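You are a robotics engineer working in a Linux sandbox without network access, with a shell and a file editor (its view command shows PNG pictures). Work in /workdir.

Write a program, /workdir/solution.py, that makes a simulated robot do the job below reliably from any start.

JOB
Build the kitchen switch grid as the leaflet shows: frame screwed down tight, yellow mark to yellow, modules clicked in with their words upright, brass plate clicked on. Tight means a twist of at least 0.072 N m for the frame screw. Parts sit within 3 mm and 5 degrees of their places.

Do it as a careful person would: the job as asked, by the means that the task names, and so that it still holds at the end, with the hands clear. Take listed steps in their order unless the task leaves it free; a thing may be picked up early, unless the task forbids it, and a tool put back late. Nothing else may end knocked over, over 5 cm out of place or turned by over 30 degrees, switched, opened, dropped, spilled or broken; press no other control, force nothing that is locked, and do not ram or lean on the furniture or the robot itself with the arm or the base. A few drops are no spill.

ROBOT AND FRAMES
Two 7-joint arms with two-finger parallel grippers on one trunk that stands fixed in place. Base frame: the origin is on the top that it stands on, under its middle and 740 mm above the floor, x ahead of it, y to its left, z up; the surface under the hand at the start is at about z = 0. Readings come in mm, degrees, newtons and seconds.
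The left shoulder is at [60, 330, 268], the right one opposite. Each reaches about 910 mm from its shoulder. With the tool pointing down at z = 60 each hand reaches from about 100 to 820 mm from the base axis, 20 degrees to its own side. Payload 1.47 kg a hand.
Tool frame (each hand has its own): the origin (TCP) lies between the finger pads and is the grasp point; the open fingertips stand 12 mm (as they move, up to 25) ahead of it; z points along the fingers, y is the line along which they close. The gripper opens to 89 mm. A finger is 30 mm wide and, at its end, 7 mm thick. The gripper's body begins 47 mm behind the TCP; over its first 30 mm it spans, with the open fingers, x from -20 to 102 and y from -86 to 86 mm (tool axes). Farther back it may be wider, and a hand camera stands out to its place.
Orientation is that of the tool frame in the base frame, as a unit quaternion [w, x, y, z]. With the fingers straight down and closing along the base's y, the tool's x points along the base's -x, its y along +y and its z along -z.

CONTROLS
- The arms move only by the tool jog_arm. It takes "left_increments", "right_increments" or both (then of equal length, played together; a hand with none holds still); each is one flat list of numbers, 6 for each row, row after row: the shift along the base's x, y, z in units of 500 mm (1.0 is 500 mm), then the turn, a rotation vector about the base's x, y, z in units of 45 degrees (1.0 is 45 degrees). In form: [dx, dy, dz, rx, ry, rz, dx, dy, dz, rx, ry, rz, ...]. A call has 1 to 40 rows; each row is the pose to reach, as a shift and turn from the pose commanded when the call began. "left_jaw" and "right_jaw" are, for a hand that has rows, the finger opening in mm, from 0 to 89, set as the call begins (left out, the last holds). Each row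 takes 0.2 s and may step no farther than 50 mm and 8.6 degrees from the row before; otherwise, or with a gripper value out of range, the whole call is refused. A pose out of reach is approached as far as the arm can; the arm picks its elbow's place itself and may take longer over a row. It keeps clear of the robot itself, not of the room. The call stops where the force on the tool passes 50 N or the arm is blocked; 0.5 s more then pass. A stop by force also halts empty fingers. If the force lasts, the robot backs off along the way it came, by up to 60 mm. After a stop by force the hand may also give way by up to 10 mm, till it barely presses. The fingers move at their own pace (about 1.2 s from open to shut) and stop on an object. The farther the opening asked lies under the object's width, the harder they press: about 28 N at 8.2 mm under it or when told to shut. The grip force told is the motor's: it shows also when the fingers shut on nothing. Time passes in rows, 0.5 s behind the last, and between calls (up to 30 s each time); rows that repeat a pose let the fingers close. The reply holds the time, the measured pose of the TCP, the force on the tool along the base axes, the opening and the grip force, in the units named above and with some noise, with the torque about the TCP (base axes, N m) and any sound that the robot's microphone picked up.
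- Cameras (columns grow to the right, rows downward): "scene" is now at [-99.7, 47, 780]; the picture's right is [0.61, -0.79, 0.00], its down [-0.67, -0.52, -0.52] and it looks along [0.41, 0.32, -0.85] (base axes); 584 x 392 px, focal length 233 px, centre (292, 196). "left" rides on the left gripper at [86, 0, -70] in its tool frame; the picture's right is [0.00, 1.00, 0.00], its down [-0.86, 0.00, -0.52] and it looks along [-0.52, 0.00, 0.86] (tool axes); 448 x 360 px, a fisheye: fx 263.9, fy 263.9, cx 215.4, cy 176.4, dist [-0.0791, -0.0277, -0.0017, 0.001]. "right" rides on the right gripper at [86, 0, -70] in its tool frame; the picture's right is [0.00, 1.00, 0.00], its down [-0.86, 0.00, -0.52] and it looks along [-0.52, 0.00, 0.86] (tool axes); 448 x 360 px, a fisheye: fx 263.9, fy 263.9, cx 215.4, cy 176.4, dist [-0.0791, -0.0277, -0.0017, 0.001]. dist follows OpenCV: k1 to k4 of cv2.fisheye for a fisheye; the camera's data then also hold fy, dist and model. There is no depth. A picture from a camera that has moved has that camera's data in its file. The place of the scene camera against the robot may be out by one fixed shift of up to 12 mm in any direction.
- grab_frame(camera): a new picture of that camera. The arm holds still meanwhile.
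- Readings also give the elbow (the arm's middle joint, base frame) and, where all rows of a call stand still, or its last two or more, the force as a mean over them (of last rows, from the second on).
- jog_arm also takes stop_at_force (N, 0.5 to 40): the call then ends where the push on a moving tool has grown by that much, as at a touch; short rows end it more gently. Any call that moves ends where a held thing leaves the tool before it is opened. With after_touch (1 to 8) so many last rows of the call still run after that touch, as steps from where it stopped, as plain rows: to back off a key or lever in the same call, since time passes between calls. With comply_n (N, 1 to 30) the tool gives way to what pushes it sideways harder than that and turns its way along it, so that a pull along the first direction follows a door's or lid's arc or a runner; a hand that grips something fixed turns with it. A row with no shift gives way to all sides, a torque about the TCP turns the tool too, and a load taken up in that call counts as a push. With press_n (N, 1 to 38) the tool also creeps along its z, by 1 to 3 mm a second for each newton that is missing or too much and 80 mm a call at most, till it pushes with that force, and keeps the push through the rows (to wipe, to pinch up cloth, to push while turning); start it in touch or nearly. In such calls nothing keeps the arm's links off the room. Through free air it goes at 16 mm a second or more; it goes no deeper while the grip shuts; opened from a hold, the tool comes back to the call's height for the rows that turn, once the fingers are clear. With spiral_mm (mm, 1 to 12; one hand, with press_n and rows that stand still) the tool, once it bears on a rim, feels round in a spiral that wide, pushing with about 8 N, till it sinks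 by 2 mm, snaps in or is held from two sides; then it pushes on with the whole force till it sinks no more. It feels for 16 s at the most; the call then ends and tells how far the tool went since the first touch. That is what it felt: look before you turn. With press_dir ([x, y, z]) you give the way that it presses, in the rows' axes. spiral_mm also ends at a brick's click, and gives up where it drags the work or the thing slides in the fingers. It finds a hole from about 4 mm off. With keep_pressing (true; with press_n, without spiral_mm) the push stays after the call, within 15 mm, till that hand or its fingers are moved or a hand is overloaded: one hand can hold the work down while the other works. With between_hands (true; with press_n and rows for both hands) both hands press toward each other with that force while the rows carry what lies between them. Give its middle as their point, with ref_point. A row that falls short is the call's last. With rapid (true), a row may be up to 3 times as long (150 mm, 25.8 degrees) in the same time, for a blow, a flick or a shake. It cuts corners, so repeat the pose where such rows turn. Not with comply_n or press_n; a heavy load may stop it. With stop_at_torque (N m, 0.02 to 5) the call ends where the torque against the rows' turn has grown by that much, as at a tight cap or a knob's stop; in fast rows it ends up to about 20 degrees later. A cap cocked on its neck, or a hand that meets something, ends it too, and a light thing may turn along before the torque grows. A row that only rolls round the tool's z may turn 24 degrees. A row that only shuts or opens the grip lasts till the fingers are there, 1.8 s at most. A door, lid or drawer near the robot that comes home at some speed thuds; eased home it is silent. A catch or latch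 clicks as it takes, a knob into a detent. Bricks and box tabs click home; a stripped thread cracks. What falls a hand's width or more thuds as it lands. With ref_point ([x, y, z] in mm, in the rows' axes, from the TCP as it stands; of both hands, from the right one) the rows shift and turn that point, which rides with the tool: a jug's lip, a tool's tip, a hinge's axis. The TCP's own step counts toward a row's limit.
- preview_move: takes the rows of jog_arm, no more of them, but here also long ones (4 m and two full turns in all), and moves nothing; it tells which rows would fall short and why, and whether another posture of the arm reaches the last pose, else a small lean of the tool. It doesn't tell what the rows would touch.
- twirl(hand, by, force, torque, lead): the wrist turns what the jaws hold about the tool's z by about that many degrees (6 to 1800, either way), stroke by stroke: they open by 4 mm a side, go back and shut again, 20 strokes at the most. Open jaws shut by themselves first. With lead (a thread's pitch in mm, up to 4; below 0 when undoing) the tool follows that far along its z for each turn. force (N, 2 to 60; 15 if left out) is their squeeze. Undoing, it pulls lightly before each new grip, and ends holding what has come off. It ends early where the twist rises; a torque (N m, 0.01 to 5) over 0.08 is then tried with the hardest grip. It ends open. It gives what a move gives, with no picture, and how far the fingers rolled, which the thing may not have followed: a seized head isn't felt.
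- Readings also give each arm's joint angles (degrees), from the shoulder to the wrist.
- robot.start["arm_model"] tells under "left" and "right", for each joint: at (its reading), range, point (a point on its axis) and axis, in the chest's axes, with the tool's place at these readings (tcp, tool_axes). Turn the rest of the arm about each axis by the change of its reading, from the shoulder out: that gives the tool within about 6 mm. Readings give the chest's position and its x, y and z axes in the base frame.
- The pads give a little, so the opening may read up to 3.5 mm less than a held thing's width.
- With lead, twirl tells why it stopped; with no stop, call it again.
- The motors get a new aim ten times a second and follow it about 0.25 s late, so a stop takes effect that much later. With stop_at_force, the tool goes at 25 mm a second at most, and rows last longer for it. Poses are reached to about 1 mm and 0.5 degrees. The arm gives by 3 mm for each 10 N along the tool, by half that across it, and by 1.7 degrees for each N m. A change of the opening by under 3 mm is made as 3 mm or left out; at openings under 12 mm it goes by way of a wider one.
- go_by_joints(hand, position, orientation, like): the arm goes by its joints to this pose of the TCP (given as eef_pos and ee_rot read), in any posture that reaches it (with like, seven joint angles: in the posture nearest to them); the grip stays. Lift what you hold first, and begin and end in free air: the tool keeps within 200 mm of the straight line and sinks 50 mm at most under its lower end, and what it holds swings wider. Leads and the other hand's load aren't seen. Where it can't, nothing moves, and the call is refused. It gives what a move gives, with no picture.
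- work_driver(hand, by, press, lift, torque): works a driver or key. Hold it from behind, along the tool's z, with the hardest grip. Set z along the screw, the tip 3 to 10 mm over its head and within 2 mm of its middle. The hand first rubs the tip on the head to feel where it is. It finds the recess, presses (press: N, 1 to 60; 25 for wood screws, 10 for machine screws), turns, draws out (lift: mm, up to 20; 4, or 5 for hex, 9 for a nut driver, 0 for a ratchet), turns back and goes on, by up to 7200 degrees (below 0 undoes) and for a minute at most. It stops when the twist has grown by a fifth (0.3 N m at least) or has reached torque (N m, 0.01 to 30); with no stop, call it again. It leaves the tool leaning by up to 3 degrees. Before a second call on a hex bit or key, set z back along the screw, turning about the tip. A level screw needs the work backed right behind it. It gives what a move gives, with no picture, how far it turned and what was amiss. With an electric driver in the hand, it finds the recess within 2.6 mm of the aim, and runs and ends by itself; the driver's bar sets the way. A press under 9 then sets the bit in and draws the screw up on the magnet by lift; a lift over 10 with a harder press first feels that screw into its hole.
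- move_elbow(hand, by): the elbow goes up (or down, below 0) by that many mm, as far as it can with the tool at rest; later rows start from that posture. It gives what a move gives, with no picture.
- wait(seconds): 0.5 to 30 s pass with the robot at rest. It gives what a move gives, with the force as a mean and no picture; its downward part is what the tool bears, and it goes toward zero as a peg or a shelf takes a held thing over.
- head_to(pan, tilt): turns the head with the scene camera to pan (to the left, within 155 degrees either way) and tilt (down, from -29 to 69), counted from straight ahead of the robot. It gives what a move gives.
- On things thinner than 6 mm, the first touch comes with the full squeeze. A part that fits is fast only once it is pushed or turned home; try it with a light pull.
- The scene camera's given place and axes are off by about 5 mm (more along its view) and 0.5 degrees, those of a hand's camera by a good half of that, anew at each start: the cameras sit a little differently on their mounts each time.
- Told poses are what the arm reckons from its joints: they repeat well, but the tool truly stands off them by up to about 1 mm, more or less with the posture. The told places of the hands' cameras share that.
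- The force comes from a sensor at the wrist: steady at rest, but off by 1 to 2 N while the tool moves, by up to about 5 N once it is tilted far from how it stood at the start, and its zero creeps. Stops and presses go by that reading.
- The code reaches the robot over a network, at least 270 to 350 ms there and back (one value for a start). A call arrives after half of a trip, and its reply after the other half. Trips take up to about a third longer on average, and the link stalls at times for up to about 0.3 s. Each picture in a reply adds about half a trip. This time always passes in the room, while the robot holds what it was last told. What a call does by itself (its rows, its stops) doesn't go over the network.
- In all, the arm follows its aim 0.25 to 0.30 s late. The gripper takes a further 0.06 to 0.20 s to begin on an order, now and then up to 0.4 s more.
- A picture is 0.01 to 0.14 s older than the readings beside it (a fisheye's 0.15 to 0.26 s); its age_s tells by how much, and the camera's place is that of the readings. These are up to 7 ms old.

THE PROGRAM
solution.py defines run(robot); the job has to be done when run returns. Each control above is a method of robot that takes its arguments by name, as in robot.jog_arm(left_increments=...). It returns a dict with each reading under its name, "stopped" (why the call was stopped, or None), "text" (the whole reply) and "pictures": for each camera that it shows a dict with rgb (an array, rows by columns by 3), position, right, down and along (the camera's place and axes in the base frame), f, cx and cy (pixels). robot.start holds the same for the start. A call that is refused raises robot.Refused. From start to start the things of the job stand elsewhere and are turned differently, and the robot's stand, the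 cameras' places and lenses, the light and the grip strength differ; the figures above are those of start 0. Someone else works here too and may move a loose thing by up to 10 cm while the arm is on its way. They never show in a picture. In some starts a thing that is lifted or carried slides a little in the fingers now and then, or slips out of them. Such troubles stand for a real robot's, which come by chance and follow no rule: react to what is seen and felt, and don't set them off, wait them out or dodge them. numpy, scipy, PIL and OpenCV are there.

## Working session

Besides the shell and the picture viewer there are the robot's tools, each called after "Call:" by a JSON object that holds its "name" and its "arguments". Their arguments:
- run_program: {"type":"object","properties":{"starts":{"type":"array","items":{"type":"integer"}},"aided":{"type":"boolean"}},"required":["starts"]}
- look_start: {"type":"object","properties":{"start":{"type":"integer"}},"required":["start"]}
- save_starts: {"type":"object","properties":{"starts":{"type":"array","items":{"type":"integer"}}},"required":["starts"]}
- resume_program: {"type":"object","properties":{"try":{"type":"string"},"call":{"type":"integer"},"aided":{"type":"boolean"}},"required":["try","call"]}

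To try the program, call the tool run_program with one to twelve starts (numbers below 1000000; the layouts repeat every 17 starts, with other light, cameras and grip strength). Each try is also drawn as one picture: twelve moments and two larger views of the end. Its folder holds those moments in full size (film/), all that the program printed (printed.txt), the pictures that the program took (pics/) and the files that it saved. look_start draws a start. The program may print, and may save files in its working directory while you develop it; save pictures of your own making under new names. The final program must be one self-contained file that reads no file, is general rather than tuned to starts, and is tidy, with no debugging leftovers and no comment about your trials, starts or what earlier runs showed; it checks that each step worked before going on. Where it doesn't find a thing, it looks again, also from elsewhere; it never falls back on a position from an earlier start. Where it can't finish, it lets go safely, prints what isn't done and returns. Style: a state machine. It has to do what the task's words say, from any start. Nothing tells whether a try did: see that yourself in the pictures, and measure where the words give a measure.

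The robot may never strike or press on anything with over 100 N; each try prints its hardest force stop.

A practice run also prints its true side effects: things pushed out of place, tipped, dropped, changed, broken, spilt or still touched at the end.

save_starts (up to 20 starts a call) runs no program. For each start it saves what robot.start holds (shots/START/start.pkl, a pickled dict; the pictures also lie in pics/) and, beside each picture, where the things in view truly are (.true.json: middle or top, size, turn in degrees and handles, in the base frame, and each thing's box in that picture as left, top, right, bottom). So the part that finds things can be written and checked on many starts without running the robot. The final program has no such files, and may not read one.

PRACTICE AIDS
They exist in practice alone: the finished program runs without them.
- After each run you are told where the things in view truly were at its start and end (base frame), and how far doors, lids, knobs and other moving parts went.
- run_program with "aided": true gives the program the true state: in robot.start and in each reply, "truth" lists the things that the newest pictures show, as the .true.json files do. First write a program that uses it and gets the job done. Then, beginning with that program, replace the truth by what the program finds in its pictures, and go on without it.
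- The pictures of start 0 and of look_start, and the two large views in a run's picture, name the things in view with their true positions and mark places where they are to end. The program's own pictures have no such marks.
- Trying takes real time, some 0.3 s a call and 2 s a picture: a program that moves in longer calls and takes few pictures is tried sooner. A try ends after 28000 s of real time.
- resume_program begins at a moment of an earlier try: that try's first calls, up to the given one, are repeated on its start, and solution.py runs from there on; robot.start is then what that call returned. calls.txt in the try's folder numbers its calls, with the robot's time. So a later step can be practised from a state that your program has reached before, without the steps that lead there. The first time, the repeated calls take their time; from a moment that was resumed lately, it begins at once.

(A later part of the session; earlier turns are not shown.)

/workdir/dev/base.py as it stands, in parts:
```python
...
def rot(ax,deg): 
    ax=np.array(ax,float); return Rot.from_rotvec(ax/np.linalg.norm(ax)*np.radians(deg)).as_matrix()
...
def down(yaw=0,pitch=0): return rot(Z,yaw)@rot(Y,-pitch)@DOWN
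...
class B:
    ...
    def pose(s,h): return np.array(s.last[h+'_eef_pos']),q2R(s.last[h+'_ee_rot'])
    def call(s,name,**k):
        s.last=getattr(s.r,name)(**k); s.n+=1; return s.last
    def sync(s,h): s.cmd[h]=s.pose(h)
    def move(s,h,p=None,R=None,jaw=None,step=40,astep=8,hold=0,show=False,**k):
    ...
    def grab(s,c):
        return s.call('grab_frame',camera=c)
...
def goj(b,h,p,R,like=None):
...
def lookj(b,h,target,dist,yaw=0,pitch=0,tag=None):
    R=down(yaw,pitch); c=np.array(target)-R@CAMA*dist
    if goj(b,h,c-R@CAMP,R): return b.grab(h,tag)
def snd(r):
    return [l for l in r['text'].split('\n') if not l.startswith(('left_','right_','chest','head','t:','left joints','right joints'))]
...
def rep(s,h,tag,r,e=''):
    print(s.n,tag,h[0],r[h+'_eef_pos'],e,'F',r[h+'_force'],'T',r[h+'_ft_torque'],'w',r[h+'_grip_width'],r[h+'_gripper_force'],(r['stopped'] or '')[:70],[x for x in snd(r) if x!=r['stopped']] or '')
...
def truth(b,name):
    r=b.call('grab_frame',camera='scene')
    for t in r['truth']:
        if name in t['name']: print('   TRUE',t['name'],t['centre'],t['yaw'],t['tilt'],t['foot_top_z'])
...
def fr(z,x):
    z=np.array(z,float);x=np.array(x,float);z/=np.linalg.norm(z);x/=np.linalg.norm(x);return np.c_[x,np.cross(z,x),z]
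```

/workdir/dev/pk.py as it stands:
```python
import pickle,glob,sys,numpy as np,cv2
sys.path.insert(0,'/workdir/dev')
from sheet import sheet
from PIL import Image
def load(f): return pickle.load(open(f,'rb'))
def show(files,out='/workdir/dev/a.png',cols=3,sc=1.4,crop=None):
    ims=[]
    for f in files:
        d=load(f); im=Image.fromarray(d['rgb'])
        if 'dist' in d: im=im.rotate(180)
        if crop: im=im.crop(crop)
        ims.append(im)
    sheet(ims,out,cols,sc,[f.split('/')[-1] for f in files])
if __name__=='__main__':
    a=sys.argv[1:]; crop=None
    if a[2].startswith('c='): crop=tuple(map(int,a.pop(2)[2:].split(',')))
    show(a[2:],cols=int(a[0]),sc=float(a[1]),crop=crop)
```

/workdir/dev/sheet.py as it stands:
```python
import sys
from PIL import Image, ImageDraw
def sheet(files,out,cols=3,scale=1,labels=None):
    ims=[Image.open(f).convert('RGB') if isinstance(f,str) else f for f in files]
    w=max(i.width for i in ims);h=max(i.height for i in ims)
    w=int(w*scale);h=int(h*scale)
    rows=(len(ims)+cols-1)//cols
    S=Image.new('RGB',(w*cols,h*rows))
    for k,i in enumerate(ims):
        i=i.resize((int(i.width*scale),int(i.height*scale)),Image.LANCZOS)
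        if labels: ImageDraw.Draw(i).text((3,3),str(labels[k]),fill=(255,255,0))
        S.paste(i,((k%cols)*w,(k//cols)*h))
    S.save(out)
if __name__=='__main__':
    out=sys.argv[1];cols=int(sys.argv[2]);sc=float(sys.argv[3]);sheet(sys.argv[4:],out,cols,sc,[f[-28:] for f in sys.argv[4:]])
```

View /workdir/dev/a.png

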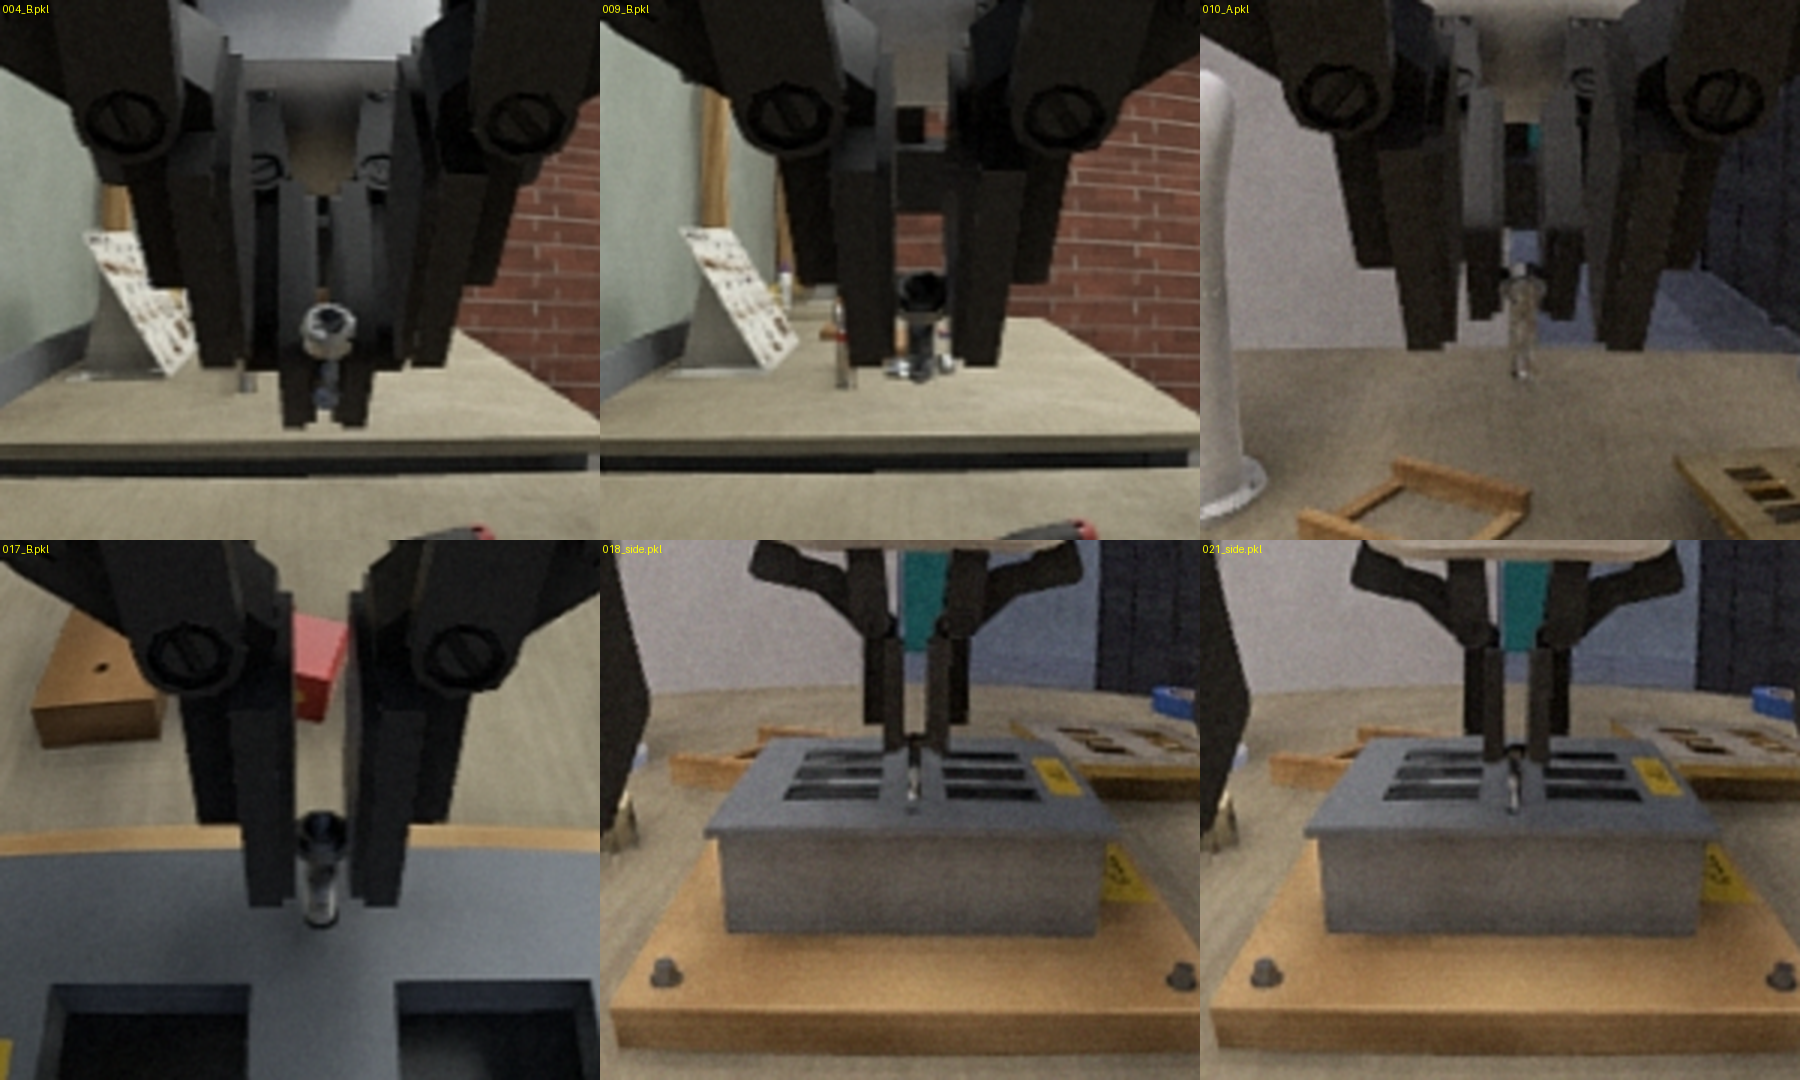

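```bash
cd /workdir; cat > dev/e6.py <<'E'
def run(robot):
    b=B(robot);h='left'
    r=b.move(h,hold=2,press_n=3,spiral_mm=3,tag='spiral');b.grab('right','side');truth(b,'frame screw')
    for i in range(4):
        r=b.call('twirl',hand=h,by=1080,force=15,lead=.7);rep(b,h,'twirl',r);b.grab('right','side');truth(b,'frame screw')
        if r['stopped']: break
E
cat dev/base.py dev/e6.py > solution.py
```

```text
(no output)
```

Call:
{"name": "resume_program", "arguments": {"try": "008_start1", "call": 79, "aided": true}}

```text
start 1: the program ran to its end; ended at 287 s after 9 calls; force stops 0; side effects: none; picture: runs/009_start1/film.png
truly, at the start (base frame, mm): grid frame middle [241.0, 287.0, 28.0], turned -120.0 degrees; frame screw middle [501.0, 34.0, 3.0], turned -77.0 degrees; frame screw middle [517.0, -137.0, 3.0], turned 74.0 degrees; oven switch middle [350.0, -153.0, 13.0], turned 166.0 degrees; hob switch middle [193.0, -143.0, 13.0], turned 61.0 degrees; fridge switch middle [274.0, -203.0, 13.0], turned 59.0 degrees; neon indicator middle [124.0, -232.0, 13.0], turned -4.0 degrees; fuse module middle [146.0, 70.0, 12.0], turned 107.0 degrees; fuse module middle [163.0, 138.0, 12.0], turned -167.0 degrees; brass cover plate middle [505.0, 286.0, 27.0], turned -80.0 degrees; batten rest middle [505.0, 286.0, 11.0], turned -80.0 degrees; screw block middle [415.0, -165.0, 10.0], turned -90.0 degrees; batten rest middle [241.0, 287.0, 11.0], turned -120.0 degrees; leaflet middle [655.0, -104.0, 133.0], turned -91.0 degrees; cross screwdriver middle [266.0, -390.0, 15.0], turned 17.0 degrees
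truly, at the end (base frame, mm): grid frame middle [340.0, 50.0, 56.0], turned -90.0 degrees; frame screw middle [517.0, -137.0, 3.0], turned 74.0 degrees; oven switch middle [350.0, -153.0, 13.0], turned 166.0 degrees; hob switch middle [193.0, -143.0, 13.0], turned 61.0 degrees; fridge switch middle [274.0, -203.0, 13.0], turned 59.0 degrees; neon indicator middle [124.0, -232.0, 13.0], turned -4.0 degrees; fuse module middle [146.0, 70.0, 12.0], turned 107.0 degrees; fuse module middle [163.0, 138.0, 12.0], turned -167.0 degrees; brass cover plate middle [505.0, 286.0, 27.0], turned -80.0 degrees; screw block middle [415.0, -165.0, 10.0], turned -90.0 degrees; cross screwdriver middle [266.0, -390.0, 15.0], turned 17.0 degrees; leaflet middle [655.0, -104.0, 133.0], turned -91.0 degrees; batten rest middle [241.0, 287.0, 11.0], turned -120.0 degrees; batten rest middle [505.0, 286.0, 11.0], turned -80.0 degrees
1 spiral l [339.5, -6.3, 90.7] [ -0.8  -0.2 -15.8] F [-0.2, -0.8, 0.6] T [0.03, -0.04, 0.0] w 8.8 27.7 stopped in row 3 (left hand): it sank and bears again, or is held from ['the left tool went since the first touch: [-1.1, -0.2, -15.8]']
   TRUE frame screw [517.0, -137.0, 3.0] 74.0 83 [-4.0, 10.0]
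4 twirl l [339.5, -5.4, 87.5]  F [-0.1, -0.4, -0.1] T [0.06, -0.01, 0.01] w 14.4 0.0  ['fingers rolled: 1080.0', 'strokes: 7']
   TRUE frame screw [517.0, -137.0, 3.0] 74.0 83 [-4.0, 10.0]
7 twirl l [339.6, -5.4, 86.8]  F [-0.4, -0.6, -0.1] T [0.09, -0.05, 0.01] w 14.4 0.1 it turns too hard, or the strokes slip, at about 0.16 N m ['fingers rolled: 734.0', 'strokes: 9', 'stopped: it turns too hard, or the strokes slip, at about 0.16 N m']
   TRUE frame screw [517.0, -137.0, 3.0] 74.0 83 [-4.0, 10.0]
```

```bash
cd /workdir; python3 dev/pk.py 3 5 c=170,70,290,170 runs/009_start1/*.pkl; tail -3 runs/009_start1/calls.txt
```

```text
86 285.7 s twirl
87 286.0 s grab_frame
88 286.5 s grab_frame
```

View /workdir/dev/a.png

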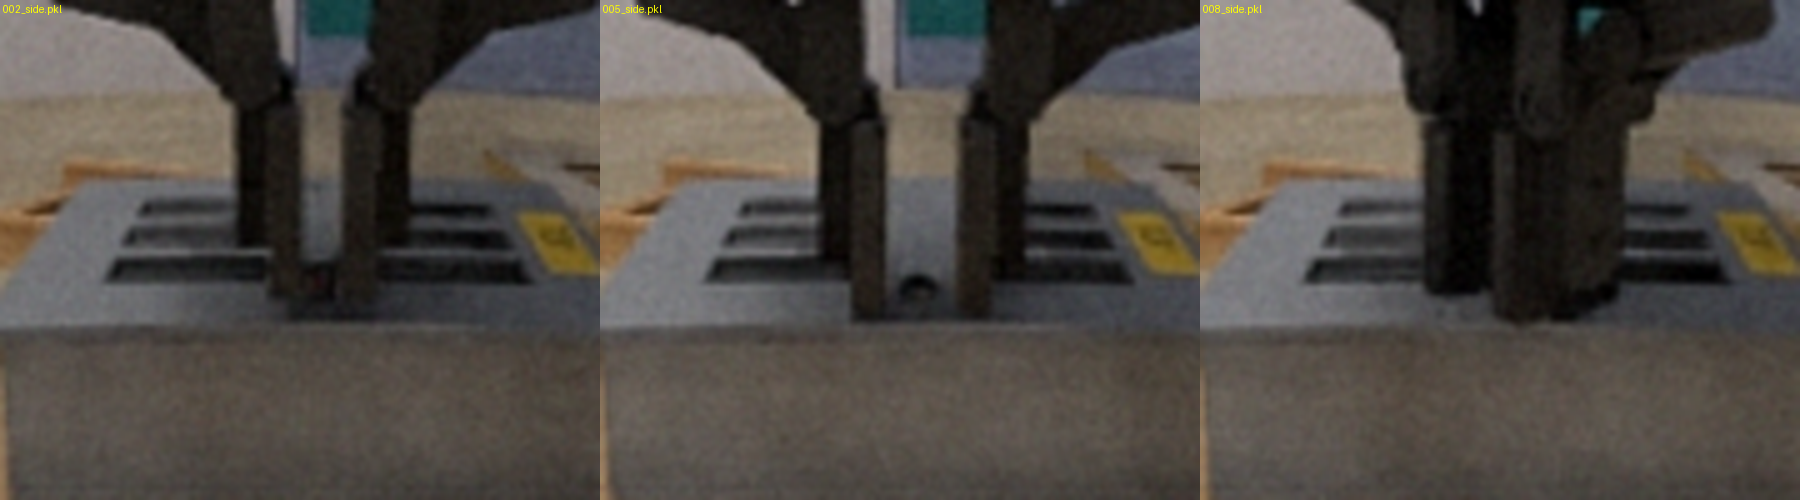

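```bash
cd /workdir; cat > dev/e7.py <<'E'
def run(robot):
    b=B(robot);h='left'
    b.move(h,d=[0,0,.8])
    def tq(tag):
        r=b.call('wait',seconds=1.5);print(tag,r[h+'_ft_torque'],r[h+'_force'],r[h+'_grip_width'],r[h+'_eef_pos'],snd(r))
    tq('free');tq('free')
    b.move(h,jaw=0,hold=5);tq('grip')
    import io,contextlib
    def turn(a):
        with contextlib.redirect_stdout(io.StringIO()): r=b.move(h,R=rot(Z,a)@b.cmd[h][1],astep=2,hold=3)
        print('turn',a,r[h+'_ft_torque'],r[h+'_force'],snd(r),end=' | ');tq('')
    for i in range(6): turn(-4)
    for i in range(5): turn(4)
    for i in range(6): turn(12)
    for i in range(8): turn(-12)
E
cat dev/base.py dev/e7.py > solution.py
```

```text
(no output)
```

Call:
{"name": "resume_program", "arguments": {"try": "009_start1", "call": 86}}

```text
start 1: the program ran to its end; ended at 419 s after 55 calls; force stops 0; side effects: gs screw1 is still touched; picture: runs/010_start1/film.png
truly, at the start (base frame, mm): grid frame middle [241.0, 287.0, 28.0], turned -120.0 degrees; frame screw middle [501.0, 34.0, 3.0], turned -77.0 degrees; frame screw middle [517.0, -137.0, 3.0], turned 74.0 degrees; oven switch middle [350.0, -153.0, 13.0], turned 166.0 degrees; hob switch middle [193.0, -143.0, 13.0], turned 61.0 degrees; fridge switch middle [274.0, -203.0, 13.0], turned 59.0 degrees; neon indicator middle [124.0, -232.0, 13.0], turned -4.0 degrees; fuse module middle [146.0, 70.0, 12.0], turned 107.0 degrees; fuse module middle [163.0, 138.0, 12.0], turned -167.0 degrees; brass cover plate middle [505.0, 286.0, 27.0], turned -80.0 degrees; batten rest middle [505.0, 286.0, 11.0], turned -80.0 degrees; screw block middle [415.0, -165.0, 10.0], turned -90.0 degrees; batten rest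 middle [241.0, 287.0, 11.0], turned -120.0 degrees; leaflet middle [655.0, -104.0, 133.0], turned -91.0 degrees; cross screwdriver middle [266.0, -390.0, 15.0], turned 17.0 degrees
truly, at the end (base frame, mm): grid frame middle [340.0, 50.0, 56.0], turned -90.0 degrees; frame screw middle [340.0, -6.0, 54.0], turned 87.0 degrees; frame screw middle [517.0, -137.0, 3.0], turned 74.0 degrees; oven switch middle [350.0, -153.0, 13.0], turned 166.0 degrees; hob switch middle [193.0, -143.0, 13.0], turned 61.0 degrees; fridge switch middle [274.0, -203.0, 13.0], turned 59.0 degrees; neon indicator middle [124.0, -232.0, 13.0], turned -4.0 degrees; fuse module middle [146.0, 70.0, 12.0], turned 107.0 degrees; fuse module middle [163.0, 138.0, 12.0], turned -167.0 degrees; brass cover plate middle [505.0, 286.0, 27.0], turned -80.0 degrees; screw block middle [415.0, -165.0, 10.0], turned -90.0 degrees; cross screwdriver middle [266.0, -390.0, 15.0], turned 17.0 degrees; leaflet middle [655.0, -104.0, 133.0], turned -91.0 degrees; batten rest middle [241.0, 287.0, 11.0], turned -120.0 degrees; batten rest middle [505.0, 286.0, 11.0], turned -80.0 degrees
[-0.1, -0.5, -0.3] 0.0 [340.0, -6.5, 89.9] []
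turn -4 [0.04, -0.04, 0.01] [-0.3, -0.3, -0.3] [] |  [0.06, -0.03, 0.01] [-0.3, -0.3, -0.3] 0.0 [340.1, -6.5, 89.9] []
turn -4 [0.08, -0.04, 0.0] [-0.3, -0.4, -0.4] [] |  [0.08, -0.04, 0.01] [-0.3, -0.5, -0.3] 0.0 [340.1, -6.6, 89.9] []
turn 4 [0.09, -0.03, 0.01] [-0.2, -0.5, -0.1] [] |  [0.09, -0.05, 0.01] [-0.3, -0.5, -0.2] 0.0 [340.2, -6.6, 89.9] []
turn 4 [0.03, -0.03, 0.01] [-0.2, -0.2, -0.2] [] |  [0.05, -0.02, 0.0] [-0.2, -0.2, -0.1] 0.0 [340.3, -6.7, 89.9] []
turn 4 [0.04, -0.02, 0.0] [-0.2, -0.3, 0.0] [] |  [0.03, -0.03, 0.0] [-0.2, -0.2, 0.0] 0.0 [340.3, -6.7, 89.9] []
turn 4 [0.06, -0.05, 0.01] [-0.4, -0.3, -0.1] [] |  [0.05, -0.05, 0.01] [-0.4, -0.3, 0.0] 0.0 [340.3, -6.8, 89.9] []
turn 4 [0.07, -0.05, 0.01] [-0.3, -0.4, -0.2] [] |  [0.09, -0.04, 0.0] [-0.3, -0.5, 0.0] 0.0 [340.3, -6.9, 89.9] []
turn 12 [0.05, 0.0, 0.01] [-0.1, -0.3, 0.1] [] |  [0.07, 0.0, 0.0] [-0.1, -0.5, 0.0] 0.0 [339.8, -6.9, 89.8] []
turn 12 [0.06, -0.03, 0.0] [-0.1, -0.2, -0.1] [] |  [0.05, -0.02, 0.0] [-0.1, -0.2, -0.2] 0.0 [339.9, -7.0, 90.1] []
turn 12 [0.08, -0.04, 0.01] [-0.3, -0.5, 0.0] [] |  [0.09, -0.04, 0.0] [-0.3, -0.5, 0.1] 0.0 [340.2, -6.9, 90.0] []
turn 12 [0.1, -0.02, 0.01] [-0.1, -0.5, -0.4] [] |  [0.11, -0.01, 0.01] [-0.2, -0.6, -0.3] 0.0 [340.3, -6.9, 90.0] []
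turn 12 [0.08, 0.01, 0.01] [0.0, -0.4, -0.2] [] |  [0.09, -0.01, 0.01] [0.0, -0.5, -0.4] 0.0 [340.3, -7.0, 90.1] []
turn 12 [0.05, -0.01, 0.02] [-0.1, -0.3, -0.3] [] |  [0.06, 0.0, 0.01] [0.0, -0.4, -0.2] 0.0 [340.4, -6.6, 90.0] []
turn -12 [0.07, -0.03, 0.01] [-0.2, -0.4, -0.4] [] |  [0.05, -0.04, 0.01] [-0.2, -0.3, -0.4] 0.0 [340.1, -6.7, 90.1] []
turn -12 [0.07, -0.05, 0.0] [-0.4, -0.4, -0.1] [] |  [0.04, -0.03, 0.01] [-0.3, -0.2, -0.1] 0.0 [340.4, -6.6, 90.0] []
turn -12 [0.06, -0.01, 0.01] [-0.1, -0.3, 0.0] [] |  [0.07, 0.0, 0.01] [-0.1, -0.4, -0.2] 0.0 [340.2, -6.8, 90.0] []
turn -12 [0.1, -0.02, 0.01] [-0.3, -0.6, -0.2] [] |  [0.09, -0.02, 0.01] [-0.2, -0.6, -0.3] 0.0 [340.4, -6.7, 90.0] []
turn -12 [0.02, -0.03, 0.0] [-0.2, -0.1, -0.4] [] |  [0.03, -0.03, 0.01] [-0.2, -0.1, -0.4] 0.0 [340.4, -6.8, 90.0] []
turn -12 [0.08, 0.02, 0.01] [0.0, -0.5, -0.2] [] |  [0.09, 0.01, 0.01] [0.0, -0.5, -0.2] 0.0 [340.4, -7.0, 90.1] []
turn -12 [0.05, 0.0, 0.01] [0.0, -0.2, 0.2] [] |  [0.04, 0.0, 0.0] [-0.1, -0.2, 0.2] 0.0 [339.8, -6.6, 90.1] []
turn -12 [0.07, -0.01, 0.01] [-0.1, -0.4, -0.3] [] |  [0.07, 0.0, 0.01] [-0.1, -0.4, -0.3] 0.0 [339.9, -6.8, 90.1] []
```

```bash
cd /workdir; head -12 runs/010_start1/printed.txt
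```

```text
1  l [339.7, -5.5, 87.7] [0.2 0.1 0.2] F [-0.3, -0.6, -0.3] T [0.1, -0.03, 0.01] w 14.4 0.1  
free [0.08, -0.05, 0.01] [-0.4, -0.5, -0.3] 14.4 [339.7, -5.5, 87.7] []
free [0.08, -0.01, 0.01] [-0.1, -0.5, -0.1] 14.4 [339.7, -5.5, 87.7] []
4  l [339.7, -5.6, 88.0] [0.2 0.  0.5] F [-0.4, -0.2, 1.2] T [0.08, -0.04, 0.06] w 8.8 28.2  
grip [0.1, -0.03, 0.03] [-0.3, -0.6, 1.1] 8.8 [339.7, -5.6, 88.1] []
turn -4 [0.06, -0.01, 0.0] [-0.6, -0.7, 4.1] [] |  [0.03, -0.05, 0.01] [-0.8, -0.7, 4.3] 0.0 [339.8, -6.4, 89.7] []
turn -4 [0.1, -0.03, 0.01] [-0.3, 0.0, 0.8] ['stopped in row 4 (left hand): the held thing left the tool; the commanded pose is now the measured one'] |  [0.09, -0.07, 0.02] [-0.5, -0.5, 0.1] 0.0 [339.9, -6.6, 89.8] []
turn -4 [0.07, 0.0, 0.02] [-0.1, -0.4, -0.1] [] |  [0.07, -0.01, 0.01] [-0.2, -0.4, -0.1] 0.0 [339.9, -6.5, 89.9] []
turn -4 [0.06, -0.01, 0.01] [-0.1, -0.3, -0.3] [] |  [0.08, -0.01, 0.01] [-0.1, -0.5, -0.3] 0.0 [340.0, -6.5, 89.9] []
turn -4 [0.04, -0.04, 0.01] [-0.3, -0.3, -0.3] [] |  [0.06, -0.03, 0.01] [-0.3, -0.3, -0.3] 0.0 [340.1, -6.5, 89.9] []
turn -4 [0.08, -0.04, 0.0] [-0.3, -0.4, -0.4] [] |  [0.08, -0.04, 0.01] [-0.3, -0.5, -0.3] 0.0 [340.1, -6.6, 89.9] []
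turn 4 [0.09, -0.03, 0.01] [-0.2, -0.5, -0.1] [] |  [0.09, -0.05, 0.01] [-0.3, -0.5, -0.2] 0.0 [340.2, -6.6, 89.9] []
```

```bash
cd /workdir; python3 - <<'E'
s=open('/workdir/dev/e7.py').read()
s=s.replace("b.move(h,d=[0,0,.8])","pass").replace("tq('free');tq('free')","tq('free')")
s=s.replace("print('turn',a,r[h+'_ft_torque'],r[h+'_force'],snd(r),end=' | ');tq('')","print('turn',a,r[h+'_ft_torque'][2],r[h+'_force'][2],r[h+'_grip_width'],r[h+'_eef_pos'][2],snd(r))")
s=s.replace("for i in range(6): turn(12)","for i in range(6): turn(8)").replace("for i in range(8): turn(-12)","for i in range(12): turn(-8)")
open('/workdir/dev/e7.py','w').write(s)
E
cat dev/base.py dev/e7.py > solution.py
```

```text
(no output)
```

Call:
{"name": "resume_program", "arguments": {"try": "009_start1", "call": 86}}

```text
start 1: the program ran to its end; ended at 361 s after 32 calls; force stops 0; side effects: gs screw1 is still touched; picture: runs/011_start1/film.png
truly, at the start (base frame, mm): grid frame middle [241.0, 287.0, 28.0], turned -120.0 degrees; frame screw middle [501.0, 34.0, 3.0], turned -77.0 degrees; frame screw middle [517.0, -137.0, 3.0], turned 74.0 degrees; oven switch middle [350.0, -153.0, 13.0], turned 166.0 degrees; hob switch middle [193.0, -143.0, 13.0], turned 61.0 degrees; fridge switch middle [274.0, -203.0, 13.0], turned 59.0 degrees; neon indicator middle [124.0, -232.0, 13.0], turned -4.0 degrees; fuse module middle [146.0, 70.0, 12.0], turned 107.0 degrees; fuse module middle [163.0, 138.0, 12.0], turned -167.0 degrees; brass cover plate middle [505.0, 286.0, 27.0], turned -80.0 degrees; batten rest middle [505.0, 286.0, 11.0], turned -80.0 degrees; screw block middle [415.0, -165.0, 10.0], turned -90.0 degrees; batten rest middle [241.0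, 287.0, 11.0], turned -120.0 degrees; leaflet middle [655.0, -104.0, 133.0], turned -91.0 degrees; cross screwdriver middle [266.0, -390.0, 15.0], turned 17.0 degrees
truly, at the end (base frame, mm): grid frame middle [340.0, 50.0, 56.0], turned -90.0 degrees; frame screw middle [340.0, -6.0, 54.0], turned 78.0 degrees; frame screw middle [517.0, -137.0, 3.0], turned 74.0 degrees; oven switch middle [350.0, -153.0, 13.0], turned 166.0 degrees; hob switch middle [193.0, -143.0, 13.0], turned 61.0 degrees; fridge switch middle [274.0, -203.0, 13.0], turned 59.0 degrees; neon indicator middle [124.0, -232.0, 13.0], turned -4.0 degrees; fuse module middle [146.0, 70.0, 12.0], turned 107.0 degrees; fuse module middle [163.0, 138.0, 12.0], turned -167.0 degrees; brass cover plate middle [505.0, 286.0, 27.0], turned -80.0 degrees; screw block middle [415.0, -165.0, 10.0], turned -90.0 degrees; cross screwdriver middle [266.0, -390.0, 15.0], turned 17.0 degrees; leaflet middle [655.0, -104.0, 133.0], turned -91.0 degrees; batten rest middle [241.0, 287.0, 11.0], turned -120.0 degrees; batten rest middle [505.0, 286.0, 11.0], turned -80.0 degrees
free [0.08, -0.04, 0.01] [-0.3, -0.4, -0.2] 14.4 [339.5, -5.6, 86.7] []
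2  l [339.5, -5.7, 86.7] [ 0.  -0.1  0. ] F [-0.2, -0.6, -0.1] T [0.04, 0.0, 0.07] w 8.8 28.1  
grip [0.06, -0.02, 0.05] [-0.3, -0.7, -0.2] 8.8 [339.5, -5.7, 86.7] []
turn -4 0.05 -0.1 8.8 86.7 []
turn -4 0.03 -0.1 8.8 86.7 []
turn -4 0.02 -0.2 8.8 86.7 []
turn -4 -0.01 -0.2 8.8 86.7 []
turn -4 -0.04 -0.1 8.8 86.8 []
turn -4 0.01 -0.3 8.8 86.8 []
turn 4 0.0 0.0 8.8 86.8 []
turn 4 0.01 0.4 8.8 86.8 []
turn 4 0.02 -0.4 8.8 86.8 []
turn 4 0.01 -0.1 8.8 86.8 []
turn 4 0.01 0.1 8.8 86.8 []
turn 8 0.03 0.0 8.8 86.8 []
turn 8 0.01 0.0 8.8 86.8 []
turn 8 0.01 -0.2 8.8 86.8 []
turn 8 0.02 -0.3 8.8 86.8 []
turn 8 0.01 -0.1 8.8 86.9 []
turn 8 0.02 0.2 8.8 86.9 []
turn -8 0.0 0.0 8.8 86.9 []
turn -8 0.0 0.0 8.8 86.8 []
turn -8 0.0 0.1 8.8 86.8 []
turn -8 0.0 -0.2 8.8 86.8 []
turn -8 0.0 -0.1 8.8 86.8 []
turn -8 0.0 -0.1 8.8 86.8 []
turn -8 -0.01 0.1 8.8 86.8 []
turn -8 0.02 -0.1 8.8 86.7 []
turn -8 0.02 -0.1 8.8 86.7 []
turn -8 0.02 0.2 8.8 86.9 []
turn -8 0.04 0.1 8.8 86.8 []
turn -8 0.03 -0.3 8.8 86.9 []
```

```bash
cd /workdir; cat > dev/e7.py <<'E'
def run(robot):
    b=B(robot);h='left'
    import io,contextlib
    def yaw():
        for c in ('left','right'):
            r=b.call('grab_frame',camera=c)
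            for t in r['truth']:
                if t['name']=='frame screw' and t['tilt']<20: return t['yaw'],t['centre'][2]
    def turn(a,**k):
        with contextlib.redirect_stdout(io.StringIO()): r=b.move(h,R=rot(Z,a)@b.cmd[h][1],astep=2,**k)
        R=b.pose(h)[1]
        print('turn',a,'hand',round(np.degrees(np.arctan2(R[1,0],R[0,0]))),r[h+'_ft_torque'][2],r[h+'_force'][2],r[h+'_grip_width'],r[h+'_eef_pos'][2],yaw(),snd(r))
        b.sync(h)
    print(yaw())
    b.move(h,jaw=0,hold=5);print(yaw())
    for i in range(5): turn(-10)
    turn(-40,stop_at_torque=.08)
    r=b.call('twirl',hand=h,by=180,force=60,torque=.1,lead=.7);rep(b,h,'twirl',r);print(yaw())
    r=b.call('twirl',hand=h,by=180,force=60,torque=.1);rep(b,h,'twirl',r);print(yaw())
    b.sync(h)
    b.move(h,jaw=0,hold=5);print(yaw())
    for i in range(4): turn(6)
E
cat dev/base.py dev/e7.py > solution.py
```

```text
(no output)
```

Call:
{"name": "resume_program", "arguments": {"try": "009_start1", "call": 86, "aided": true}}

```text
start 1: the program ran to its end; ended at 375 s after 29 calls; force stops 0; side effects: gs screw1 is still touched; picture: runs/012_start1/film.png
truly, at the start (base frame, mm): grid frame middle [241.0, 287.0, 28.0], turned -120.0 degrees; frame screw middle [501.0, 34.0, 3.0], turned -77.0 degrees; frame screw middle [517.0, -137.0, 3.0], turned 74.0 degrees; oven switch middle [350.0, -153.0, 13.0], turned 166.0 degrees; hob switch middle [193.0, -143.0, 13.0], turned 61.0 degrees; fridge switch middle [274.0, -203.0, 13.0], turned 59.0 degrees; neon indicator middle [124.0, -232.0, 13.0], turned -4.0 degrees; fuse module middle [146.0, 70.0, 12.0], turned 107.0 degrees; fuse module middle [163.0, 138.0, 12.0], turned -167.0 degrees; brass cover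 plate middle [505.0, 286.0, 27.0], turned -80.0 degrees; batten rest middle [505.0, 286.0, 11.0], turned -80.0 degrees; screw block middle [415.0, -165.0, 10.0], turned -90.0 degrees; batten rest middle [241.0, 287.0, 11.0], turned -120.0 degrees; leaflet middle [655.0, -104.0, 133.0], turned -91.0 degrees; cross screwdriver middle [266.0, -390.0, 15.0], turned 17.0 degrees
truly, at the end (base frame, mm): grid frame middle [341.0, 51.0, 56.0], turned -90.0 degrees; frame screw middle [340.0, -6.0, 54.0], turned 82.0 degrees; frame screw middle [517.0, -137.0, 3.0], turned 74.0 degrees; oven switch middle [350.0, -153.0, 13.0], turned 166.0 degrees; hob switch middle [193.0, -143.0, 13.0], turned 61.0 degrees; fridge switch middle [274.0, -203.0, 13.0], turned 59.0 degrees; neon indicator middle [124.0, -232.0, 13.0], turned -4.0 degrees; fuse module middle [146.0, 70.0, 12.0], turned 107.0 degrees; fuse module middle [163.0, 138.0, 12.0], turned -167.0 degrees; brass cover plate middle [505.0, 286.0, 27.0], turned -80.0 degrees; screw block middle [415.0, -165.0, 10.0], turned -90.0 degrees; cross screwdriver middle [266.0, -390.0, 15.0], turned 17.0 degrees; leaflet middle [655.0, -104.0, 133.0], turned -91.0 degrees; batten rest middle [241.0, 287.0, 11.0], turned -120.0 degrees; batten rest middle [505.0, 286.0, 11.0], turned -80.0 degrees
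(77.0, 54.0)
2  l [339.5, -5.6, 86.7] [0. 0. 0.] F [-0.1, -0.6, -0.2] T [0.07, 0.0, 0.06] w 8.8 28.0  
(77.0, 54.0)
turn -10 hand -149 0.05 -0.2 8.8 86.7 (77.0, 54.0) []
turn -10 hand -159 0.04 0.0 8.8 86.8 (76.0, 54.0) []
turn -10 hand -169 0.06 0.0 8.8 86.7 (76.0, 54.0) []
turn -10 hand -179 0.08 -0.3 8.8 86.7 (76.0, 54.0) []
turn -10 hand 172 0.04 -0.3 8.8 86.7 (76.0, 54.0) []
turn -40 hand 135 -0.01 0.0 8.8 86.7 (75.0, 54.0) ['stopped in row 19 (left hand): the torque grew by the amount asked; the commanded pose is now the measured one']
16 twirl l [339.4, -5.1, 86.7]  F [-0.1, -0.4, 0.2] T [0.06, -0.03, 0.01] w 14.8 0.1 the twist at the wrist rose to the torque asked for ['fingers rolled: 31.0', 'strokes: 2', 'stopped: the twist at the wrist rose to the torque asked for']
(76.0, 54.0)
18 twirl l [339.5, -5.4, 86.8]  F [-0.5, -0.1, 0.2] T [0.03, -0.06, 0.01] w 14.8 0.1  ['fingers rolled: 180.0', 'strokes: 4']
(76.0, 54.0)
20  l [339.5, -5.3, 86.7] [ 0.   0.1 -0.1] F [-0.6, 0.0, 0.4] T [0.04, -0.05, -0.03] w 8.8 26.9  
(76.0, 54.0)
turn 6 hand -89 0.0 -0.3 8.8 86.7 (77.0, 54.0) []
turn 6 hand -83 -0.04 -0.2 8.8 86.7 (77.0, 54.0) []
turn 6 hand -77 -0.02 0.0 8.8 86.6 (77.0, 54.0) []
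turn 6 hand -70 -0.02 -0.2 8.8 86.6 (82.0, 54.0) []
```

```bash
cd /workdir; cat > dev/e8.py <<'E'
def run(robot):
    b=B(robot)
    b.move('left',d=[0,0,150])
    goj(b,'left',[330,250,300],down(60))
    a=rot(Z,17)@X;c=np.array([266,-390,0.])
    b.move('right',d=[0,0,100])
    lookj(b,'right',c+[0,0,15],260,100,-15,'drv')
    lookj(b,'right',c+[0,0,15],240,-60,-10,'drv')
    g=c-30*a
    goj(b,'right',g+[0,0,130],down(197))
    b.move('right',g+[0,0,60],jaw=55,hold=2);b.grab('right','pre')
    b.move('right',g+[0,0,27],step=4,stop_at_force=4)
    b.move('right',jaw=0,hold=5,tag='grip');b.grab('right','held')
    b.move('right',d=[0,0,150]);truth(b,'driver')
    H=np.array([300,-20,270.])
    RA=fr([0,1,-1],[0,-1,-1]);RB=fr([0,-1,-1],[0,1,-1])
    # H = axis point in the middle of A's fingers
    goj(b,'right',H-RA@[0,0,12],RA);b.grab('right','held')
    goj(b,'left',H-RB[:,2]*130,RB)
    b.move('left',jaw=55,hold=4);b.grab('left','B')
    b.move('left',H-RB[:,2]*(22+24),step=5,stop_at_force=4)
    b.move('left',jaw=0,hold=5,tag='Bgrip');b.grab('left','B')
    b.move('right',jaw=55,hold=4,tag='Aopen')
    b.move('right',d=-RA[:,2]*60);b.grab('left','B');b.grab('right','A');truth(b,'driver')
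    b.move('right',d=-RA[:,2]*80)
    h='left'
    hole=np.array([340,-6,0])
    goj(b,h,hole+[0,0,290],down(-90))
    goj(b,'right',[340,-130,130],rot(X,30)@down(90));b.move('right',jaw=89,hold=4)
    b.move(h,hole+[0,0,252]);b.grab(h,'B');b.grab('right','side');truth(b,'driver')
E
cat dev/base.py dev/e8.py > solution.py
```

```text
(no output)
```

Call:
{"name": "resume_program", "arguments": {"try": "009_start1", "call": 86, "aided": true}}

```text
start 1: the program ran to its end; ended at 350 s after 36 calls; force stops 0; side effects: gs driver is still touched; picture: runs/013_start1/film.png
truly, at the start (base frame, mm): grid frame middle [241.0, 287.0, 28.0], turned -120.0 degrees; frame screw middle [501.0, 34.0, 3.0], turned -77.0 degrees; frame screw middle [517.0, -137.0, 3.0], turned 74.0 degrees; oven switch middle [350.0, -153.0, 13.0], turned 166.0 degrees; hob switch middle [193.0, -143.0, 13.0], turned 61.0 degrees; fridge switch middle [274.0, -203.0, 13.0], turned 59.0 degrees; neon indicator middle [124.0, -232.0, 13.0], turned -4.0 degrees; fuse module middle [146.0, 70.0, 12.0], turned 107.0 degrees; fuse module middle [163.0, 138.0, 12.0], turned -167.0 degrees; brass cover plate middle [505.0, 286.0, 27.0], turned -80.0 degrees; batten rest middle [505.0, 286.0, 11.0], turned -80.0 degrees; screw block middle [415.0, -165.0, 10.0], turned -90.0 degrees; batten rest middle [241.0, 287.0, 11.0], turned -120.0 degrees; leaflet middle [655.0, -104.0, 133.0], turned -91.0 degrees; cross screwdriver middle [266.0, -390.0, 15.0], turned 17.0 degrees
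truly, at the end (base frame, mm): grid frame middle [340.0, 50.0, 56.0], turned -90.0 degrees; frame screw middle [517.0, -137.0, 3.0], turned 74.0 degrees; oven switch middle [350.0, -153.0, 13.0], turned 166.0 degrees; hob switch middle [193.0, -143.0, 13.0], turned 61.0 degrees; fridge switch middle [274.0, -203.0, 13.0], turned 59.0 degrees; neon indicator middle [124.0, -232.0, 13.0], turned -4.0 degrees; fuse module middle [146.0, 70.0, 12.0], turned 107.0 degrees; fuse module middle [163.0, 138.0, 12.0], turned -167.0 degrees; brass cover plate middle [505.0, 286.0, 27.0], turned -80.0 degrees; cross screwdriver middle [342.0, -5.0, 177.0], turned 14.0 degrees; screw block middle [415.0, -165.0, 10.0], turned -90.0 degrees; leaflet middle [655.0, -104.0, 133.0], turned -91.0 degrees; batten rest middle [241.0, 287.0, 11.0], turned -120.0 degrees; batten rest middle [505.0, 286.0, 11.0], turned -80.0 degrees
.12, -0.06] w 88.8 0.0  
4 goj right [ 267.3 -397.3  174.9] [267.0, -397.2, 174.7] like [ -7. -60.   4. 171. -12.  65.  79.] got [ -8. -60.   4. 171. -12.  65.  79.] None 293.2
6 goj right [ 258.9 -377.8  154.9] [258.9, -378.0, 154.9] like [ -19.  -46.   -1.  166.    6.   69. -142.] got [ -19.  -46.   -2.  166.    6.   68. -142.] None 299.2
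8 goj right [ 237.3 -398.8  130. ] [237.4, -398.7, 130.0] like [-21. -60.  -0. 176.   0.  63. -38.] got [-21. -60.   0. 176.   0.  63. -38.] None 302.9
9  r [237.1, -398.6, 60.6] [-0.2  0.2  0.6] F [-0.3, -0.4, 0.1] T [0.06, -0.06, 0.01] w 54.8 0.1  
11  r [236.9, -398.9, 26.9] [-0.4 -0.1 -0.1] F [-0.1, 0.0, 0.6] T [0.0, -0.04, 0.01] w 54.8 0.1  
12 grip r [236.9, -398.8, 27.1] [-0.4 -0.   0.1] F [-0.6, 0.3, 0.7] T [-0.02, -0.09, 0.01] w 31.9 27.6  
14  r [237.1, -398.9, 176.7] [-0.2 -0.1 -0.3] F [-0.2, -0.2, -0.5] T [0.03, -0.04, 0.0] w 31.9 28.0  
   TRUE cross screwdriver [266.0, -390.0, 165.0] 18.0 1 [150.0, 181.0]
16 goj right [300.  -28.5 278.5] [299.6, -27.9, 278.7] like [ 50. -39. -11. 155.  43.  40. 101.] got [ 51. -39. -12. 155.  42.  40. 102.] None 317.1
18 goj left [300.   71.9 361.9] [300.4, 72.4, 362.3] like [ 40. -46. -11. 147.  35.  59. 108.] got [ 39. -46. -10. 146.  36.  60. 107.] None 323.6
19  l [300.4, 72.3, 362.2] [ 0.  -0.1 -0.1] F [-0.2, 0.0, -0.3] T [-0.02, -0.02, 0.04] w 54.4 0.1  
21  l [299.0, 11.8, 302.1] [-1.  -0.7 -0.4] F [0.1, 0.1, -0.2] T [-0.01, 0.02, 0.01] w 54.4 0.0  
22 Bgrip l [299.2, 12.1, 302.4] [-0.8 -0.4 -0.1] F [0.0, 0.2, -0.1] T [-0.01, 0.01, 0.0] w 33.6 28.5  
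24 Aopen r [299.8, -28.2, 278.7] [ 0.2 -0.3  0. ] F [-0.5, 0.6, 1.1] T [-0.18, -0.07, -0.05] w 55.2 0.0  
25  r [300.3, -71.4, 320.9] [ 0.7 -1.1 -0.2] F [-0.6, 0.9, 1.0] T [-0.2, -0.08, -0.06] w 55.6 0.1  
   TRUE cross screwdriver [301.0, -40.0, 249.0] -88.0 46 [164.0, 333.0]
29  r [299.6, -127.3, 377.3] [ 0.  -0.4 -0.4] F [-0.5, 0.3, 1.2] T [-0.16, -0.07, -0.05] w 55.2 0.0  
30 goj left [340  -6 290] [340.4, -6.0, 290.1] like [ 50.  -8.   0. 115.  -0.  73. 140.] got [ 50.  -8.  -0. 116.   0.  72. 140.] None 342.9
31 goj right [ 340 -130  130] [339.6, -130.3, 129.9] like [ 30. -22.  -6. 161.  45.  36.  78.] got [ 30. -22.  -6. 161.  45.  37.  78.] None 344.6
32  r [339.9, -130.2, 130.0] [0.3 0.1 0.1] F [-0.7, 0.5, 1.0] T [-0.14, -0.11, -0.05] w 88.8 0.0  
33  l [340.0, -5.9, 252.2] [0.  0.1 0.2] F [-0.2, -0.5, 0.0] T [0.09, -0.02, 0.01] w 33.6 28.0  
   TRUE cross screwdriver [342.0, -5.0, 177.0] 14.0 90 [75.0, 280.0]
```

```bash
cd /workdir; python3 dev/pk.py 4 1.1 runs/013_start1/*.pkl; tail -1 runs/013_start1/calls.txt
```

```text
122 349.6 s grab_frame
```

View /workdir/dev/a.png

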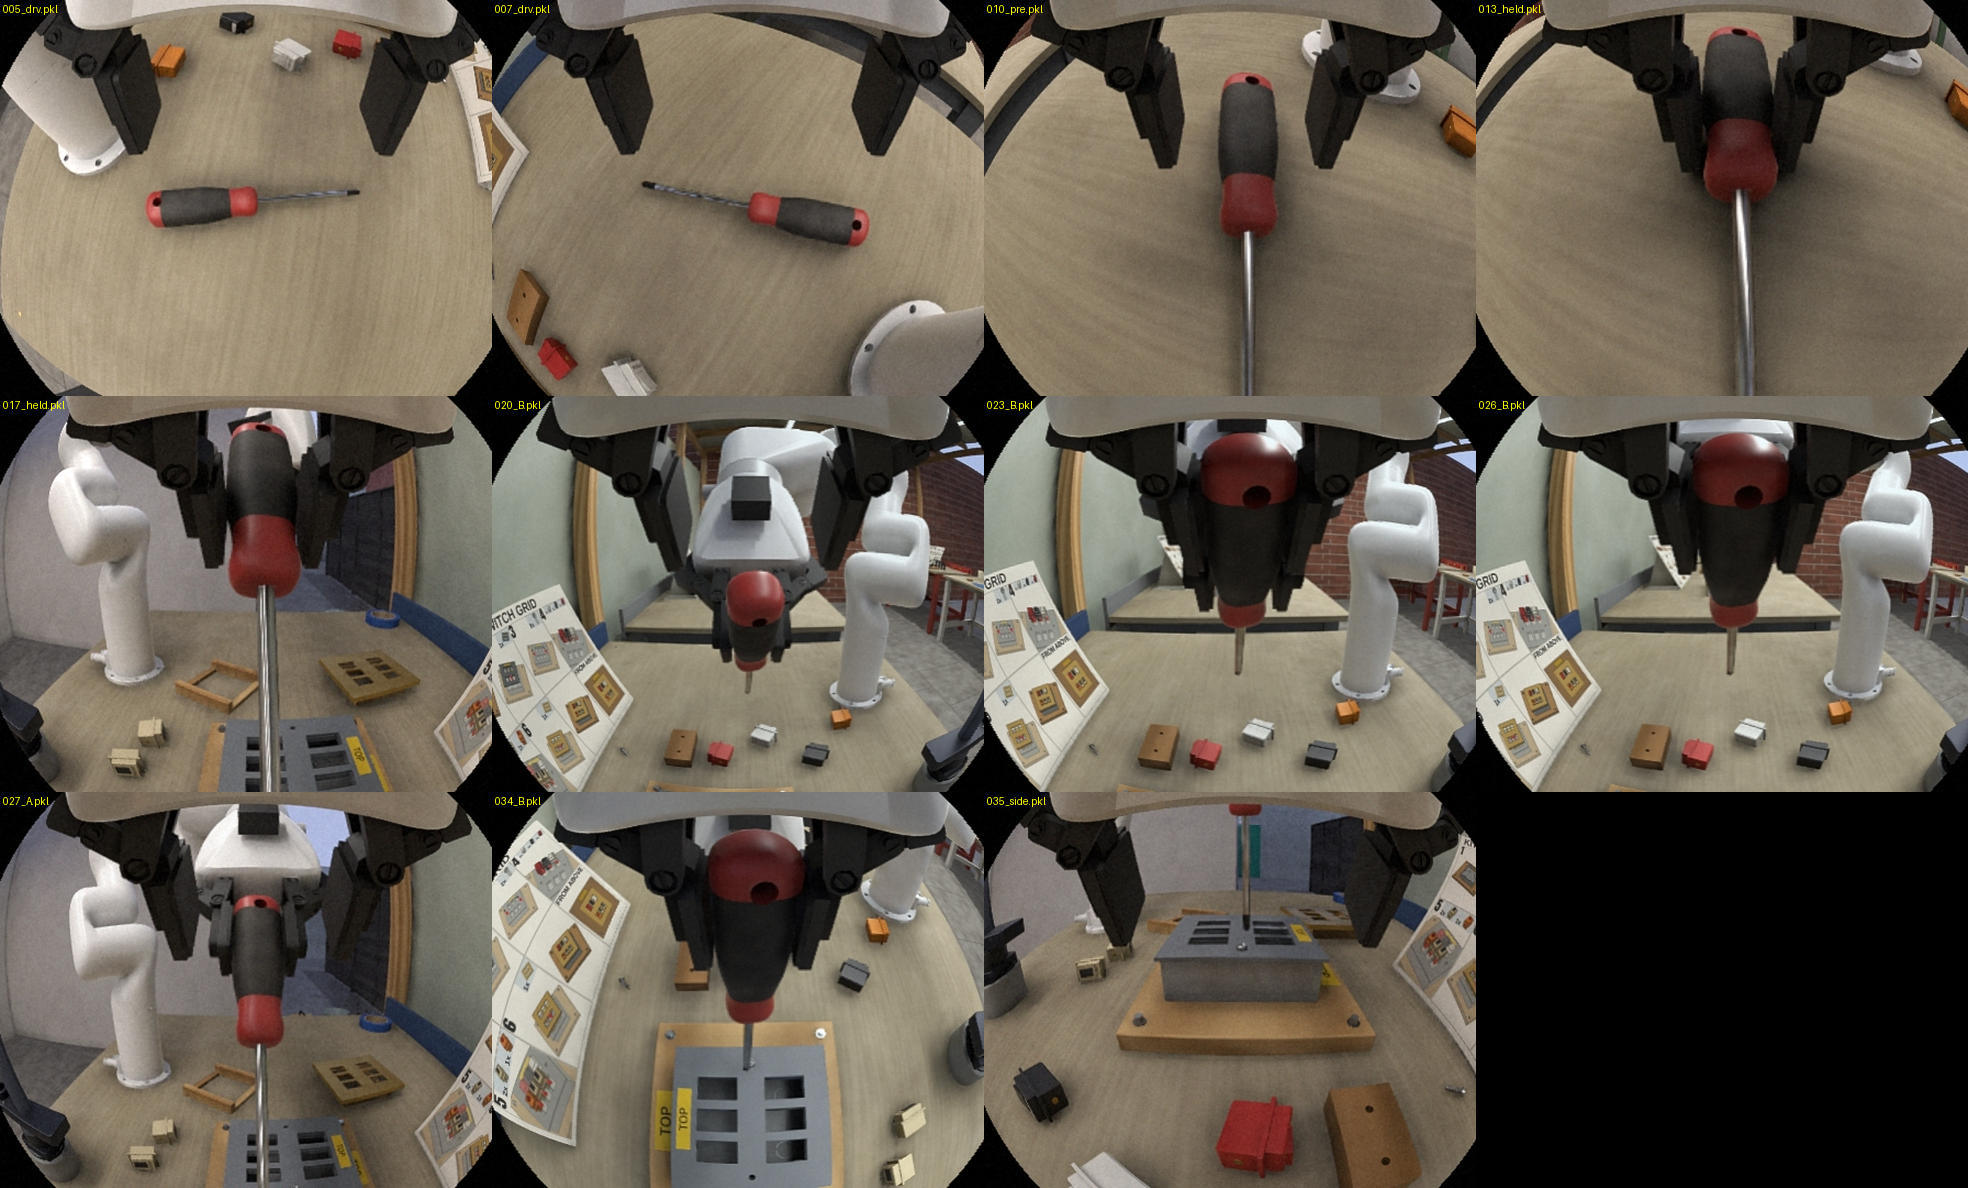

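```bash
cd /workdir; cat > dev/e9.py <<'E'
def run(robot):
    b=B(robot);h='left'
    def yaw():
        for c in ('right','left','scene'):
            r=b.call('grab_frame',camera=c)
            for t in r['truth']:
                if t['name']=='frame screw' and t['tilt']<20: return t['yaw'],t['centre'][2]
    b.move('right',d=[0,-70,0])
    b.move(h,d=[-3.3,-1,-3]);b.grab(h,'B');b.grab('right','side');print(yaw())
    p0,R0=b.pose(h)
    for tq in (.09,.09,.12):
        r=b.call('work_driver',hand=h,by=720,press=10,lift=4,torque=tq);rep(b,h,'drv',r);b.sync(h);print(r['t'],r['left_ee_rot']);b.grab('right','side')
        b.move(h,d=[0,0,8]);print(yaw())
        b.move(h,p0,R0)
E
cat dev/base.py dev/e9.py > solution.py
```

```text
(no output)
```

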